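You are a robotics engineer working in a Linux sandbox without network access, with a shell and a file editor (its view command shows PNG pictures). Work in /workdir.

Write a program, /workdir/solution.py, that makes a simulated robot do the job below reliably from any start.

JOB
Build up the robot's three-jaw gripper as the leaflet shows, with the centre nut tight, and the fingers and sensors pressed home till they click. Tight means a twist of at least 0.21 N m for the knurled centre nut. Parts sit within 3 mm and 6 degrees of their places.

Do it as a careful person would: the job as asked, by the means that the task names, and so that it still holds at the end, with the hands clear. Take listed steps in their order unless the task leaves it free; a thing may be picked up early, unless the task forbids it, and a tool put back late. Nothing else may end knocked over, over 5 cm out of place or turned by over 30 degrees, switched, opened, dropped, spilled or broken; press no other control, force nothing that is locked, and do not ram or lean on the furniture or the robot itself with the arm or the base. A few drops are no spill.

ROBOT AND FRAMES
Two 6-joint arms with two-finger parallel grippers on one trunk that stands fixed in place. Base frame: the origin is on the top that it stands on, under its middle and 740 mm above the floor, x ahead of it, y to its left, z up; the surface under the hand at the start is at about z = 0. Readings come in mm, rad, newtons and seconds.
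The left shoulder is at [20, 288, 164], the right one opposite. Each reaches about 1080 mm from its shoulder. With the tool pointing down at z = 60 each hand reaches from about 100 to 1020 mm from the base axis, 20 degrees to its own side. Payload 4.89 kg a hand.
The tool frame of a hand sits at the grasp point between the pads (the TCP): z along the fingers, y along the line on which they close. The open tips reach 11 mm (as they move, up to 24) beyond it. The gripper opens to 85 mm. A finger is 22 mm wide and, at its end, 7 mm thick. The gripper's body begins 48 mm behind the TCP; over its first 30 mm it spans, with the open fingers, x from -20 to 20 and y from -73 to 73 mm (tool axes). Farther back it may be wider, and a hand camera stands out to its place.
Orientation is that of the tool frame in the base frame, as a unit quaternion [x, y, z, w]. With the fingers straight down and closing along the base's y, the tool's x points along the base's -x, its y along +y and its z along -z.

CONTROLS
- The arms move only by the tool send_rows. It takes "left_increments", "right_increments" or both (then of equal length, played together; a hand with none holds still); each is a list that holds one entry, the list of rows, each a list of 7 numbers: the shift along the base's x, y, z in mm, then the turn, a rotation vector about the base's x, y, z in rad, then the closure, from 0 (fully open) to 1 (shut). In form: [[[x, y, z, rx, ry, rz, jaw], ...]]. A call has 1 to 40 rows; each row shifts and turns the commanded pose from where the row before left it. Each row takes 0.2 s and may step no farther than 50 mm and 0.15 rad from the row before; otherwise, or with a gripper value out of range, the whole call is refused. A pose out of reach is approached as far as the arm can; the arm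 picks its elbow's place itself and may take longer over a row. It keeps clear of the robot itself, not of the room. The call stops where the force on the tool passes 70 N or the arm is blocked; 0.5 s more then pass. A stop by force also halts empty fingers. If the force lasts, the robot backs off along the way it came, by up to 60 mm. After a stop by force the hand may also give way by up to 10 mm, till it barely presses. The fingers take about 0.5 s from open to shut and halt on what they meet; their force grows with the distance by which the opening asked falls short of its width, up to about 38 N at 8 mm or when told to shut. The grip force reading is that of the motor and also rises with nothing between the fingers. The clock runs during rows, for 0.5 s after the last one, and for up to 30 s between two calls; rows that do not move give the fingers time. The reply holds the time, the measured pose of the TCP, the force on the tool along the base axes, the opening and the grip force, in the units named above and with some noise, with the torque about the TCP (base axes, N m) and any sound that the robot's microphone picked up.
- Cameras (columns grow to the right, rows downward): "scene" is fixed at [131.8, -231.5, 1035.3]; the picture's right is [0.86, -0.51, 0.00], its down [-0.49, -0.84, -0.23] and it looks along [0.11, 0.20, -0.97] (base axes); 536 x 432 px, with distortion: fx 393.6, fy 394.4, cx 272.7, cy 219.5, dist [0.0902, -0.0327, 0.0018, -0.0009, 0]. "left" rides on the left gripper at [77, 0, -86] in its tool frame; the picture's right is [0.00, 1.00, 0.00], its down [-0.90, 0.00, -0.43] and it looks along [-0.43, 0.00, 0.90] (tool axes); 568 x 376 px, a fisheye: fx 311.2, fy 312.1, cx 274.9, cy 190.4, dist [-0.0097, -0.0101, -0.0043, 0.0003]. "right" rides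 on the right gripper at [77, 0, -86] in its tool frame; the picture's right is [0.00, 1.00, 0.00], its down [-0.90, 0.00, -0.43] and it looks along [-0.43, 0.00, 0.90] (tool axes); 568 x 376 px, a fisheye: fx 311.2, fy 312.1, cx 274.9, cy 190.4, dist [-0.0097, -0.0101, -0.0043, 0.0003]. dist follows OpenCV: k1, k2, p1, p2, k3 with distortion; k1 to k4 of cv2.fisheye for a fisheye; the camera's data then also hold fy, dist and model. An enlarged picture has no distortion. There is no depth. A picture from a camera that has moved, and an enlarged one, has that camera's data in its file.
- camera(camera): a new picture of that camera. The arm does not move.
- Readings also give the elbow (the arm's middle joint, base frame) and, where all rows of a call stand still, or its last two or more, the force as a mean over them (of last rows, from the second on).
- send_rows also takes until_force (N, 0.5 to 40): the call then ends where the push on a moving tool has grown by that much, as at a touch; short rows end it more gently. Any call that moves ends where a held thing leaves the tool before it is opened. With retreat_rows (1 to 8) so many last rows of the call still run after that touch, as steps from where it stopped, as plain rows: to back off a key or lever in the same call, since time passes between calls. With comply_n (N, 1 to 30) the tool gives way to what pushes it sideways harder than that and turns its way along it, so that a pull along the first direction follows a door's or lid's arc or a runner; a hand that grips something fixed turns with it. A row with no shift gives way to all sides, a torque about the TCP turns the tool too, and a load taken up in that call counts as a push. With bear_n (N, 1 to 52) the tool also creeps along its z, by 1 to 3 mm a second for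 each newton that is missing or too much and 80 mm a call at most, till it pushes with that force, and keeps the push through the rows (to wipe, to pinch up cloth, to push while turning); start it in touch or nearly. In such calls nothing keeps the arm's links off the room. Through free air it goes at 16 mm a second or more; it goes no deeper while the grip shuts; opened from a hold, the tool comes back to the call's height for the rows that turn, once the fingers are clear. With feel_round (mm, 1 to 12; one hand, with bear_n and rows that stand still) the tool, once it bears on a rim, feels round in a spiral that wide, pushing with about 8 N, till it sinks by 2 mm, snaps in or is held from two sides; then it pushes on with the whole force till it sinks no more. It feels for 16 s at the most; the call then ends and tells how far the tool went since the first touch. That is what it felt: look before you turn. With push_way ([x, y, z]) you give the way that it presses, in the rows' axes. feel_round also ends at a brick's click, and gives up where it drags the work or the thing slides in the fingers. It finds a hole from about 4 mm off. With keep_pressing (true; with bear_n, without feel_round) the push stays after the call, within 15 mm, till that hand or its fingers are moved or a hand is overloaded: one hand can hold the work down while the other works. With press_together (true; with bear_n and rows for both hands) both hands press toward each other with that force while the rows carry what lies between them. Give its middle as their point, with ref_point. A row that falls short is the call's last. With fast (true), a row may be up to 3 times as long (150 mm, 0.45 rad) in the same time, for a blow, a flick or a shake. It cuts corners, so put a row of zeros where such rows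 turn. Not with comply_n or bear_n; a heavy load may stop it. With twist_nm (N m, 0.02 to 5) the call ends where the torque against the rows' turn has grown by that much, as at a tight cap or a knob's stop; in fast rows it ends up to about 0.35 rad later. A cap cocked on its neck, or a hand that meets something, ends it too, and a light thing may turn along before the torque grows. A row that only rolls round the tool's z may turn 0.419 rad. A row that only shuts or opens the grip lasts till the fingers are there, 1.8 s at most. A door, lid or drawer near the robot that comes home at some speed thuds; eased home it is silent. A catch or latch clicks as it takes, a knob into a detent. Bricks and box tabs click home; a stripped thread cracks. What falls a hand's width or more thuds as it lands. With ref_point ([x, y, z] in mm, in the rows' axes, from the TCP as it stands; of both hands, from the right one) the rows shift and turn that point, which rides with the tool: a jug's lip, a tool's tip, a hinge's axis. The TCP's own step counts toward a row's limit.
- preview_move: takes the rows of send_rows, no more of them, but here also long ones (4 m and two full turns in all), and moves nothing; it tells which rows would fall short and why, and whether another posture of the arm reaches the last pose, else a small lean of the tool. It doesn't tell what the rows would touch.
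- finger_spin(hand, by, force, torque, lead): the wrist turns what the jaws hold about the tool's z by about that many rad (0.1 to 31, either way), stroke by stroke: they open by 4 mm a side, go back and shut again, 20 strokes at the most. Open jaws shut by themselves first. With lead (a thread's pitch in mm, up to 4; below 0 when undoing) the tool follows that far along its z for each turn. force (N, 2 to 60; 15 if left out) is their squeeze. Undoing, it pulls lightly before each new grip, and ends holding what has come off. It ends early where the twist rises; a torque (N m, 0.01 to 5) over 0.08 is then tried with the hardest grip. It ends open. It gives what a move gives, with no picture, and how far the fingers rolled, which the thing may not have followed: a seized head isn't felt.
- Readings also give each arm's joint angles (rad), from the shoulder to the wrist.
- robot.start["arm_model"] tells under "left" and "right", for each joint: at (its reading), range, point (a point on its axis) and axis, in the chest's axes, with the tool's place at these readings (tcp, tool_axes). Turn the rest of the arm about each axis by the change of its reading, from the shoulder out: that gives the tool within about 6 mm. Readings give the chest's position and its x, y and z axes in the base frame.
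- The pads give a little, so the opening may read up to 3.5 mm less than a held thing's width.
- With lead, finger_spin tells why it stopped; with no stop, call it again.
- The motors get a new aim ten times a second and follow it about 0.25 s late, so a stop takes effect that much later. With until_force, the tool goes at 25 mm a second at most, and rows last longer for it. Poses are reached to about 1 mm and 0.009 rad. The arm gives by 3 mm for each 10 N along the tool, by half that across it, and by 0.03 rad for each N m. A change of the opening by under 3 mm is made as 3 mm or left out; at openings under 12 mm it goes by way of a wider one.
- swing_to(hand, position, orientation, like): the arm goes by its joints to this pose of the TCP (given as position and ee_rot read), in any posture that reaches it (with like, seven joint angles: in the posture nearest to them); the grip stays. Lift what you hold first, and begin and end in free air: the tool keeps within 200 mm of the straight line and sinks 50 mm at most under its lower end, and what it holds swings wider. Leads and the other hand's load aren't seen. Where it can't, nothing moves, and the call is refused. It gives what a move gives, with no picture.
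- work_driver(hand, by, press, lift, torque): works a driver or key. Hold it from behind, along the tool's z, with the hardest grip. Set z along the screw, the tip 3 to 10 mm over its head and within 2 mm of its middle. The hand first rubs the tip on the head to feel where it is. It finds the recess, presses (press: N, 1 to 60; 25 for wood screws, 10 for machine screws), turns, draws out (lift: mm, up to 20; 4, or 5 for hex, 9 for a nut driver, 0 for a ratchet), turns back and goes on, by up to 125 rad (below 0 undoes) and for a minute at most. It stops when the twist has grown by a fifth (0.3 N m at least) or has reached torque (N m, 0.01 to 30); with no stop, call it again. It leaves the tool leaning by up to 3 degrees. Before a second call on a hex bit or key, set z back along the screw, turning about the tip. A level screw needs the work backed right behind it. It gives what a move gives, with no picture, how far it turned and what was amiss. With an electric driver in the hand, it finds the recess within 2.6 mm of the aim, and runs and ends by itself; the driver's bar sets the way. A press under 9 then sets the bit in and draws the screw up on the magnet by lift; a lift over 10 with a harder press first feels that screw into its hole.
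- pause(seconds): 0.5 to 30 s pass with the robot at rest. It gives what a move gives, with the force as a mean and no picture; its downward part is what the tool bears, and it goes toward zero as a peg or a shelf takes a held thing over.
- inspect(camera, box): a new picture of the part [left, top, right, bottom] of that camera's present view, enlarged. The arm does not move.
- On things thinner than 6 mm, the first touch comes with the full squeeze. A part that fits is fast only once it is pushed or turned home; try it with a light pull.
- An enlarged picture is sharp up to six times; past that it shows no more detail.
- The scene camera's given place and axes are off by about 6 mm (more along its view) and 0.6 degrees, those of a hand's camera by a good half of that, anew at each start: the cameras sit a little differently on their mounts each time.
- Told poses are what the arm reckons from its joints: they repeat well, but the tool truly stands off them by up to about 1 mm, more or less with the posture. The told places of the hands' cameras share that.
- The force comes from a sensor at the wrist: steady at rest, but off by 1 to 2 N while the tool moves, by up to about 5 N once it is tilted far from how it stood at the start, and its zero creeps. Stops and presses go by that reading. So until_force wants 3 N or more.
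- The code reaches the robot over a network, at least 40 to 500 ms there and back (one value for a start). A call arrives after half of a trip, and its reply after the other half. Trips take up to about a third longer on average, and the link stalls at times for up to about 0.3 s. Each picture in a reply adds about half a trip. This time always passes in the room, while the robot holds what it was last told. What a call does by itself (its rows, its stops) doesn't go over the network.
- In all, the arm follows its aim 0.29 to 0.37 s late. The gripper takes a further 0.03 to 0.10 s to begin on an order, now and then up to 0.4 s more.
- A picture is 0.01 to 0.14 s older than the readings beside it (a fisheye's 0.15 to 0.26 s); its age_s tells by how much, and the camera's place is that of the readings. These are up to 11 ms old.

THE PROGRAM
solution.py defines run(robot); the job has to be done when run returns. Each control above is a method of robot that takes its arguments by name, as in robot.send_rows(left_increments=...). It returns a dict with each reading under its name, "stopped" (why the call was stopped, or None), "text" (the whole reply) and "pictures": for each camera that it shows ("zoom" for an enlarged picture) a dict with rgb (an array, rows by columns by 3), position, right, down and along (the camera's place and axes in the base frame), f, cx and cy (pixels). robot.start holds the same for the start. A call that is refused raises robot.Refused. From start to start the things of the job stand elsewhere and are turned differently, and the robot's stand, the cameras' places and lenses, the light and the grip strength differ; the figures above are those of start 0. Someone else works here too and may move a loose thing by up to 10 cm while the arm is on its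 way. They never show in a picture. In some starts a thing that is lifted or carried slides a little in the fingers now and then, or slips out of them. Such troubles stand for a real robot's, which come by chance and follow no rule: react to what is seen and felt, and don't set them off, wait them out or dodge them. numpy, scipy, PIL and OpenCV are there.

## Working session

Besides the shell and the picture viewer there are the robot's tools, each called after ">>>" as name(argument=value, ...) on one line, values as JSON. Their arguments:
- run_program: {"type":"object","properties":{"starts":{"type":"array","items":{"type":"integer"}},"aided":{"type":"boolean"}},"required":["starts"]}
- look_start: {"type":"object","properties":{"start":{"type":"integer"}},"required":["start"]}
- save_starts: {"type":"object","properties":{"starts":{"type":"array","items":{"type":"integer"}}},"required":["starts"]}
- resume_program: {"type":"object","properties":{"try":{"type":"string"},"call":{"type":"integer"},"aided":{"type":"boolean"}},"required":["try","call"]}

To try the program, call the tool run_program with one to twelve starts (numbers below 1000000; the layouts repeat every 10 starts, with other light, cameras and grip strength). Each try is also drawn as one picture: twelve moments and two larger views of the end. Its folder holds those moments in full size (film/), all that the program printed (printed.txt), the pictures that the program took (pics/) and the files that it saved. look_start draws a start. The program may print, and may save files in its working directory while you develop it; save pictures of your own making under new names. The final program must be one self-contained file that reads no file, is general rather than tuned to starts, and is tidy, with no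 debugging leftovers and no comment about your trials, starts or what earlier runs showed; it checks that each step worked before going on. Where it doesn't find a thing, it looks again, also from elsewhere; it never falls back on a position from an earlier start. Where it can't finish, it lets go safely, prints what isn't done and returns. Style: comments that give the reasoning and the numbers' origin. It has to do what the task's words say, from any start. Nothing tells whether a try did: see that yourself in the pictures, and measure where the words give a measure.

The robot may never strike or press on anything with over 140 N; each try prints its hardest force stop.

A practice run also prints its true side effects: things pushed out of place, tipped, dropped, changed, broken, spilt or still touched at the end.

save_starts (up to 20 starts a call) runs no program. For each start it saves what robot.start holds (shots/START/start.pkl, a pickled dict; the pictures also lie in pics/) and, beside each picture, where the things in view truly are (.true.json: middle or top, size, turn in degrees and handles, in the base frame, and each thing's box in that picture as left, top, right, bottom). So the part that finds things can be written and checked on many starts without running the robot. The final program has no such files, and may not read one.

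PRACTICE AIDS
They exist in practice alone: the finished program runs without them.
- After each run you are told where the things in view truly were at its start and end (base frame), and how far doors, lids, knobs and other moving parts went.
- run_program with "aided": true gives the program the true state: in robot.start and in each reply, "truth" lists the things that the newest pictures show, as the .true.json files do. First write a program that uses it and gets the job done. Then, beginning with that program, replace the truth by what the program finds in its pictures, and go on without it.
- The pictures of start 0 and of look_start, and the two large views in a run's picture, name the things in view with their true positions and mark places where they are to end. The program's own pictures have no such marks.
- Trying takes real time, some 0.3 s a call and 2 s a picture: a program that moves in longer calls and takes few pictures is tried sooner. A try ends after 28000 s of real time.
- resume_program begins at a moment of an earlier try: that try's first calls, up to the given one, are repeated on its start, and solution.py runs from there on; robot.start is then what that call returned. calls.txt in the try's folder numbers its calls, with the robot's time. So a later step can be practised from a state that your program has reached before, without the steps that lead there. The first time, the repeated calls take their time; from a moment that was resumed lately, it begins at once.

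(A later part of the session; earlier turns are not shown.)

```bash
cd /workdir && cut -c1-200 runs/013_start10/printed.txt | tail -30; tail -32 runs/013_start10/solution.py; grep -h finger_spin runs/01[12]_start1*/log.txt | cut -c1-200
```

```text
undo 3.5 -0.21 -135.0  
undo 10.2 -0.23 -132.0  
undo 20.8 -0.08 -122.0  
undo 34.5 -0.02 -108.0  
undo 51.6 -0.03 -91.0  
undo 72.6 -0.02 -69.0  
tq 0.05 27.1 -0.02 -114.0  stopped in row 40 (right hand): the torque grew by the amount asked; t
tq 0.1 20.1 -0.09 -121.0  stopped in row 8 (right hand): the torque grew by the amount asked; th
tq 0.15 18.1 -0.07 -123.0  stopped in row 3 (right hand): the torque grew by the amount asked; th
tq 0.2 11.7 -0.15 -127.0  stopped in row 8 (right hand): the torque grew by the amount asked; th
tq 0.24 8.6 -0.06 -129.0  stopped in row 4 (right hand): the torque grew by the amount asked; th
tq 0.28 4.3 -0.05 -132.0  stopped in row 5 (right hand): the torque grew by the amount asked; th
tq 0.32 2.9 -0.12 -133.0  stopped in row 3 (right hand): the torque grew by the amount asked; th
tq 0.36 -13.8 0.21 -134.0  
tq 0.4 -30.9 0.19 -135.0  
tq 0.45 -48.2 0.28 -136.0  
        for p,ok in zip(px,(abs(d)<.6*w)&(s>.5)):
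            cv2.circle(im,(int(round(p[0]*16)),int(round(p[1]*16))),14,(0,255,0) if ok else (0,0,255),-1,cv2.LINE_AA,4)
    cv2.putText(im,'%d %s'%(DBG['calls'],name),(4,22),0,.8,(0,255,255),2)
    cv2.imwrite('o%04d_%s.jpg'%(DBG['calls'],name.replace(' ','_')),im)
def ps(T): return '%s r%s'%(T[:3,3].round(1),np.degrees(rotvec(T)).round(1))

def restore(robot):
    import base64
    d=pickle.loads(base64.b64decode(b'gASVOxYAAAAAAAB9lCiMBGNhbGyUS56MA2FybZSMBXJpZ2h0lIwEYXJtc5R9lCiMBGxlZnSUKIwWbnVtcHkuX2NvcmUubXVsdGlhcnJheZSMDF9yZWNvbnN0cnVjdJSTlIwFbnVtcHmUjAduZGFycmF5lJOUSwCFlEMBYpSHlFKUKEsBSwRLBIaUaAqMBWR0eXBllJOUjAJmOJSJiIeUUpQoSwOMATyUTk5OSv////9K/////0sAdJRiiUOAJKeuPeT/7z8U8f1AsUdIP/SBbbTg2nS/fdk7F1Xa/r+q7dPa++FHv17kV335/+8/HxVw4gOFYz/J23GEaorrv8TaAWa23HQ/Az5cpyp9Y7+eGvzc3v/vPziLCI22avA/AAAAAAAAAAAAAAAAAAAAAAAAAAAAAAAAAAAAAAAA8D+UdJRiaAloDEsAhZRoDoeUUpQoSwFLBEsEhpRoFolDgAWMvuT//+8/Eeb0WP7hND8AAAAAAAAAAC0YRhBqOXBADub0WP7hNL8FjL7k///vPwAAAAAAAAAAIt+d9dxiSMAAAAAAAAAAAAAAAAAAAAAAAAAAAAAA8D87evwX7/ZQQAAAAAAAAAAAAAAAAAAAAAAAAAAAAAAAAAAAAAAAAPA/lHSUYkc/4MDAwMDAwWgJaAxLAIWUaA6HlFKUKEsBSwRLBIaUaBaJQ4AkgRQEM7Fgv9lUBrZ74Oy/ohRMi66T27+ctFnzuFdTQB2OLqD5/+8/75Dv6JX2Y7/GxVo86o44PwDWXR476N4/795ENIW+Vr94vCvZpZPbv7pnTl+A4Ow/7FPuN8VvVcAAAAAAAAAAAAAAAAAAAAAAAAAAAAAAAAAAAAAAAADwP5R0lGJ0lGgDKGgJaAxLAIWUaA6HlFKUKEsBSwRLBIaUaBaJQ4D4QGw09v/vP96y3Gxi7FQ/q/2xCVi/Zr8jtW5bqM34v+TXcwtH6lS/JGGZQf7/7z9Csg4savEnP/rcinmZ6AtAiaphCtS/Zj9EoQLScXonv7BMQeH3/+8/4RimVx42A8AAAAAAAAAAAAAAAAAAAAAAAAAAAAAAAAAAAAAAAADwP5R0lGJoCWgMSwCFlGgOh5RSlChLAUsESwSGlGgWiUOAzQKWD+7/7z++tmvsGfFwPwAAAAAAAAAAJjjQkXNFcEC+tmvsGfFwv80Clg/u/+8/AAAAAAAAAAAbbDCFunFIwAAAAAAAAAAAAAAAAAAAAAAAAAAAAADwP+N4QtbOAVFAAAAAAAAAAAAAAAAAAAAAAAAAAAAAAAAAAAAAAAAA8D+UdJRiRz/baDUBzptoaAloDEsAhZRoDoeUUpQoSwFLBEsEhpRoFolDgDBXsbDiC1S/NBEqno/h7L+gS75dN4/bvwAAAAAAIFNAtCbvXf7/7z/Q3mhl61tQvwAIhpUGiEi/AAAAAAAA8D8DfK41VRowP50vOc05j9u/QB+6tJDh7D8AAAAAAIBVwAAAAAAAAAAAAAAAAAAAAAAAAAAAAAAAAAAAAAAAAPA/lHSUYnSUdYwEYm9keZRoMIwFY29uZXOUXZQoKGgHjAZzY2FsYXKUk5RoE4wCZjiUiYiHlFKUKEsDaBdOTk5K/////0r/////SwB0lGJDCAAAAAAAAE5AlIaUUpRoP2hCQwgAAAAAAEB6QJSGlFKUS01LAEtNS/B0lChoP2hCQwgAAAAAAABOQJSGlFKUaD9oQkMIAAAAAABAesCUhpRSlEtNSwBLTUvwdJQoaD9oQkMIAAAAoAuPgUCUhpRSlGg/aEJDCAAAAADnGGBAlIaUUpRLD0sASw9LgnSUKGg/aEJDCAAAAOC5m4FAlIaUUpRoP2hCQwgAAADgYupWQJSGlFKUSw9LAEsPS4J0lChoP2hCQwgAAADgbKiBQJSGlFKUaD9oQkMIAAAA4Ag/S0CUhpRSlEsPSwBLD0uCdJQoaD9oQkMIAAAAwECmgUCUhpRSlGg/aEJDCAAA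ACCdZjFAlIaUUpRLD0sASw9LgnSUKGg/aEJDCAAAAOAUpIFAlIaUUpRoP2hCQwgAAADAN6wzwJSGlFKUSw9LAEsPS4J0lChoP2hCQwgAAAAgyrCBQJSGlFKUaD9oQkMIAAAAYFd3TMCUhpRSlEsPSwBLD0uCdJQoaD9oQkMIAAAAQIS9gUCUhpRSlGg/aEJDCAAAAEDBj1fAlIaUUpRLD0sASw9LgnSUKGg/aEJDCAAAAEBWu4FAlIaUUpRoP2hCQwgAAADgy2pgwJSGlFKUSw9LAEsPS4J0lChoP2hCQwgAAACAKLmBQJSGlFKUaD9oQkMIAAAAACMNZcCUhpRSlEsPSwBLD0uCdJQoaD9oQkMIAAAAYCmSgUCUhpRSlGg/aEJDCAAAAIBzxWZAlIaUUpRLD0sASw9LgnSUKGg/aEJDCAAAAGD/j4FAlIaUUpRoP2hCQwgAAADg1CJiQJSGlFKUSw9LAEsPS4J0lChoP2hCQwgAAABA8Bp6QJSGlFKUaD9oQkMIAAAAoKP4gkCUhpRSlEsPSwBLD0uCdJQoaD9oQkMIAAAAwJSjfECUhpRSlGg/aEJDCAAAAGD1/IJAlIaUUpRLD0sASw9LgnSUKGg/aEJDCAAAAKBuSn9AlIaUUpRoP2hCQwgAAACA8vWCQJSGlFKUSw9LAEsPS4J0lChoP2hCQwgAAACg/QiBQJSGlFKUaD9oQkMIAAAAwGj6gkCUhpRSlEsPSwBLD0uCdJQoaD9oQkMIAAAAQJdEgkCUhpRSlGg/aEJDCAAAACD5uoRAlIaUUpRLD0sASw9LgnSUKGg/aEJDCAAAAGBt0YBAlIaUUpRoP2hCQwgAAABgTVmEQJSGlFKUSw9LAEsPS4J0lChoP2hCQwgAAAAgQd9+QJSGlFKUaD9oQkMIAAAAYDP8g0CUhpRSlEsPSwBLD0uCdJQoaD9oQkMIAAAAQAA8fECUhpRSlGg/aEJDCAAAAOBao4NAlIaUUpRLD0sASw9LgnSUKGg/aEJDCAAAAADttnlAlIaUUpRoP2hCQwgAAADAek6DQJSGlFKUSw9LAEsPS4J0lChoP2hCQwgAAAAAL+2BQJSGlFKUaD9oQkMIAAAAQMemgMCUhpRSlEsPSwBLD0uCdJQoaD9oQkMIAAAAoPbsgUCUhpRSlGg/aEJDCAAAACBDQX/AlIaUUpRLD0sASw9LgnSUKGg/aEJDCAAAAABMnoFAlIaUUpRoP2hCQwgAAAAA9dxTQJSGlFKUSw9LAEsPS4J0lChoP2hCQwgAAAAAc62BQJSGlFKUaD9oQkMIAAAAgCU3RUCUhpRSlEsPSwBLD0uCdJQoaD9oQkMIAAAAILWtgUCUhpRSlGg/aEJDCAAAAMCkzBRAlIaUUpRLD0sASw9LgnSUKGg/aEJDCAAAAEDivIFAlIaUUpRoP2hCQwgAAAAAHOk/wJSGlFKUSw9LAEsPS4J0lChoP2hCQwgAAADgI72BQJSGlFKUaD9oQkMIAAAAACZKUcCUhpRSlEsPSwBLD0uCdJQoaD9oQkMIAAAAYGW9gUCUhpRSlGg/aEJDCAAAAGBomVrAlIaUUpRLD0sASw9LgnSUKGg/aEJDCAAAAACnvYFAlIaUUpRoP2hCQwgAAABAB/RhwJSGlFKUSw9LAEsPS4J0lChoP2hCQwgAAACA6L2BQJSGlFKUaD9oQkMIAAAAIAybZsCUhpRSlEsPSwBLD0uCdJQoaD9oQkMIAAAAYBrNgUCUhpRSlGg/aEJDCAAAAGD6Q2vAlIaUUpRLD0sASw9LgnSUKGg/aEJDCAAAAMCZnYFAlIaUUpRoP2hCQwgAAABAo2ZmQJSGlFKUSw9LAEsPS4J0lChoP2hCQwgAAABA3J2BQJSGlFKUaD9oQkMIAAAAAEe/YUCUhpRSlEsPSwBLD0uCdJQoaD9oQkMIAAAAwB6egUCUhpRSlGg/aEJDCAAAAKBxMFpAlIaUUpRLD0sASw9LgnSUZYwGZml0dGVklF2UKIwKd2VkZ2UgcmluZ5RoCWgMSwCFlGgOh5RSlChLAUsESwSGlGgWiUOALeUHm97o7j+RgKjZc5DQP1BQQRctQR08AAAAAICvMb2PgKjZc5DQvy7lB5ve6O4/KOq51WnPFTwAAAAAAADRvCDU2Fo+DQA8uEUi3bE0ErwAAAAAAADwPwAAAAAAACjAAAAAAAAAAAAAAAAAAAAAAAAAAAAAAAAAAAAAAAAA8D+UdJRihpSMCGJhc2UgamF3lGgJaAxLAIWUaA6HlFKUKEsBSwRLBIaUaBaJQ4AAAAAAAADwv8L4IbrLyaG8HH2d2l8dsLsvMzMzM7M+QP+UIgz1eKE8AAAAAAAA8L9o2823/Oa8OwAAAAAAgOm8ZseO5kw31DtmYbnxQ8/tuwAA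AAAAAPA/AAAAAAAAKMAAAAAAAAAAAAAAAAAAAAAAAAAAAAAAAAAAAAAAAADwP5R0lGKGlGpKAQAAaAloDEsAhZRoDoeUUpQoSwFLBEsEhpRoFolDgPv//////98/rUxY6Hq26z8QHC2rv+Dou1EzMzMzsy7AqkxY6Hq267/5///////fPyYY2jRiHTW8JYOBUESWOkA40wOVQz/xu1B5S551/gU8AAAAAAAA8D/8//////8nwAAAAAAAAAAAAAAAAAAAAAAAAAAAAAAAAAAAAAAAAPA/lHSUYoaUakoBAABoCWgMSwCFlGgOh5RSlChLAUsESwSGlGgWiUOA////////37+rTFjoerbrP+etodFoKhA8OzMzMzOzLsCsTFjoerbrv/z//////9+/sEH+5dyl/rspg4FQRJY6wBB5ZNt+YuE7STviV3QOETwAAAAAAADwPwQAAAAAACjAAAAAAAAAAAAAAAAAAAAAAAAAAAAAAAAAAAAAAAAA8D+UdJRihpSMDXNsb3R0ZWQgY292ZXKUaAloDEsAhZRoDoeUUpQoSwFLBEsEhpRoFolDgP3//////9+/q0xY6Hq2679I8joU75kDPAAAAAAAoDM9rExY6Hq26z/9///////fv/CwDclulQE8AAAAAAAAwDygzkpZ7cGSO0Dn7WcxwP67AAAAAAAA8D8AAAAAAAAAAAAAAAAAAAAAAAAAAAAAAAAAAAAAAAAAAAAAAAAAAPA/lHSUYoaUjApjZW50cmUgbnV0lGgJaAxLAIWUaA6HlFKUKEsBSwRLBIaUaBaJQ4B1eizYALfrPzRM9PUv/t8/oB3Baift5TsAAAAAANgsPTNM9PUv/t+/dHos2AC36z/1Cmi5fs4tPAAAAAAAKAC9QHpAaP6L8jsA9g7Z+ZT0OwEAAAAAAPA/zMzMzMxMMkAAAAAAAAAAAAAAAAAAAAAAAAAAAAAAAAAAAAAAAADwP5R0lGKGlGWMBWxvb3NllF2UKIwKamF3IHNlbnNvcpRoCWgMSwCFlGgOh5RSlChLAUsESwSGlGgWiUOArex5hsxw6D97vMn12KfkPwAAAAAAAAAACsxdY+cAVkB7vMn12Kfkv63seYbMcOg/AAAAAAAAAADurGpowFZwQAAAAAAAAAAAAAAAAAAAAAAAAAAAAADwPzAAAAAAABhAAAAAAAAAAAAAAAAAAAAAAAAAAAAAAAAAAAAAAAAA8D+UdJRiiYeUanIBAABoCWgMSwCFlGgOh5RSlChLAUsESwSGlGgWiUOATp42xMzj1z+U0qEz4K/tPwAAAAAAAAAA4pui0/fIVkCU0qEz4K/tv06eNsTM49c/AAAAAAAAAACcXoVL2CdzQAAAAAAAAAAAAAAAAAAAAAAAAAAAAADwPzAAAAAAABhAAAAAAAAAAAAAAAAAAAAAAAAAAAAAAAAAAAAAAAAA8D+UdJRiiYeUjA5ncmlwcGVyIGZpbmdlcpRoCWgMSwCFlGgOh5RSlChLAUsESwSGlGgWiUOANDhobAb/7z/UwFC7VJiPPwAAAAAAAAAAuRrox15hYUDUwFC7VJiPvzQ4aGwG/+8/AAAAAAAAAABmJ2ipfxtjwAAAAAAAAAAAAAAAAAAAAAAAAAAAAADwPwAAAAAAABw9AAAAAAAAAAAAAAAAAAAAAAAAAAAAAAAAAAAAAAAA8D+UdJRiiYeUjAxzZW5zb3IgYmxvY2uUaAloDEsAhZRoDoeUUpQoSwFLBEsEhpRoFolDgLnT14iSq7Y/AVfhzdDf778AAAAAAAAAANonc+hh0VZAAVfhzdDf7z+509eIkqu2PwAAAAAAAAAAXqxWM/7kcUAAAAAAAAAAAAAAAAAAAAAAAAAAAAAA8D8AAAAAAAAAAAAAAAAAAAAAAAAAAAAAAAAAAAAAAAAAAAAAAAAAAPA/lHSUYomHlGqBAQAAaAloDEsAhZRoDoeUUpQoSwFLBEsEhpRoFolDgGY4Z3NHd+s/CpBnO5Fr4D8AAAAAAAAAAJc86UhPT2ZACpBnO5Fr4L9mOGdzR3frPwAAAAAAAAAAYBgUaRpnccAAAAAAAAAAAAAAAAAAAAAAAAAAAAAA8D8AAAAAAAAcPQAAAAAAAAAAAAAAAAAAAAAAAAAAAAAAAAAAAAAAAPA/lHSUYomHlGqBAQAAaAloDEsAhZRoDoeUUpQoSwFLBEsEhpRoFolDgI9fHhVrGuw/YHe3CZ2b3j8AAAAAAAAAANCc202BKXJAYHe3CZ2b3r+PXx4VaxrsPwAAAAAAAAAAqQJvQvmOdMAAAAAAAAAAAAAAAAAAAAAAAAAAAAAA8D8AAAAAAAAcPQAAAAAAAAAAAAAAAAAAAAAAAAAAAAAAAAAAAAAAAPA/lHSUYomHlGWMBGxlbnOUfZQo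jARsZWZ0lH2UKIwIcG9zaXRpb26UXZQoR0B8/MzMzMzNR0BiwzMzMzMzR0B41mZmZmZmZYwFcmlnaHSUXZQoRwAAAAAAAAAARz/wAAAAAAAAR79DqSowVTJhZYwEZG93bpRdlChHP+zn1WbPQfJHPyo24uscQy1HP9t2X9itq59ljAVhbG9uZ5RdlChHP9t2X9itq59Hv0OpKjBVMmFHv+zn1WbPQfJljAFmlEdAc3MzMzMzM4wCY3iUR0BxLmZmZmZmjAJjeZRHQGfMzMzMzM2MAmZ5lEdAc4GZmZmZmowEZGlzdJRdlChHv4Pdl/YrauhHv4SvTw2ETQFHv3Gc4HX2/SJHPzOpKjBVMmFljAVtb2RlbJSMB2Zpc2hleWWUjAVhZ2Vfc5RHP8T987ZFoct1jAVyaWdodJR9lCiMCHBvc2l0aW9ulF2UKEdAeJszMzMzM0fAd1mZmZmZmkdAd9gAAAAAAGWMBXJpZ2h0lF2UKEc/U6kqMFUyYUc/8AAAAAAAAEe/Kjbi6xxDLWWMBGRvd26UXZQoRz/s4UeuFHrhR79QYk3S8an8Rz/bjvNNahYeZYwFYWxvbmeUXZQoRz/bjvNNahYeR79KNuLrHEMtR7/s4UeuFHrhZWqrAQAAR0BzczMzMzMzjAJjeJRHQHEuZmZmZmaMAmN5lEdAZ8zMzMzMzYwCZnmUR0BzgZmZmZmajARkaXN0lF2UKEe/g92X9itq6Ee/hK9PDYRNAUe/cZzgdfb9Ikc/M6kqMFUyYWWMBW1vZGVslIwHZmlzaGV5ZZSMBWFnZV9zlEc/y2RaHKwIMXV1dS4='))
    K={k.name:k for k in (BLOCK,RING,JAW,COVER,NUT,FINGER,SENSOR)}
    st=robot.start
    st['arm_model']={s:{'point':[[60,y,0]]} for s,y in (('left',420),('right',-420))}
    st['pictures']={s:dict(d['lens'][s],rgb=np.zeros((376,568,3),np.uint8)) for s in ('left','right')}
    job=Job(robot); DBG['job']=job; DBG['calls']=d['call']
    for a in job.arms:
        a.mount,a.body,a.closure,a.camera=d['arms'][a.side]
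        if a.side==d['arm']: job.arm=a
    b=job.bench; b.body=d['body']; b.furniture.cones=d['cones']
    b.fitted=[(K[n],p) for n,p in d['fitted']]; b.loose=[Part(K[n],p,s) for n,p,s in d['loose']]
    return job

def run(robot):
    job=restore(robot); arm=job.arm
    def yaw():
        job.link.call('camera',camera=arm.side); t=[t for t in DBG['truth'] if 'nut' in t['name']][0]; return t['yaw']
    arm.move(raised(arm.pose,2)); arm.open_to(0); r0=arm.roll(arm.pose)
    def rep(tag,r): print(tag,round(np.degrees(arm.roll(arm.pose)-r0),1),arm.reading('moment')[2],yaw(),job.link.heard,(r['stopped'] or '')[:70])
    for i in range(6):
        rep('undo',arm.send([[0,0,0,0,0,0.03,1]]*(2+2*i)))
    for tq in (.05,.1,.15,.2,.24,.28,.32,.36,.4,.45):
        arm.open_to(36); arm.open_to(0)
        rep('tq %g'%tq,arm.send([[0,0,0,0,0,-0.02,1]]*(40 if tq<.2 else 15),twist_nm=tq))
   #150 t=367 finger_spin: fingers rolled: 19.199 | strokes: 7
   #152 t=430 finger_spin: fingers rolled: 15.708 | strokes: 6
   #154 t=455 finger_spin: fingers rolled: 2.356 | strokes: 3 | stopped: the twist at the wrist rose to the torque asked for
   #155 t=405 finger_spin: fingers rolled: 20.595 | strokes: 7
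   #157 t=467 finger_spin: fingers rolled: 15.708 | strokes: 6
   #159 t=493 finger_spin: fingers rolled: 1.937 | strokes: 3 | stopped: the twist at the wrist rose to the torque asked for
```

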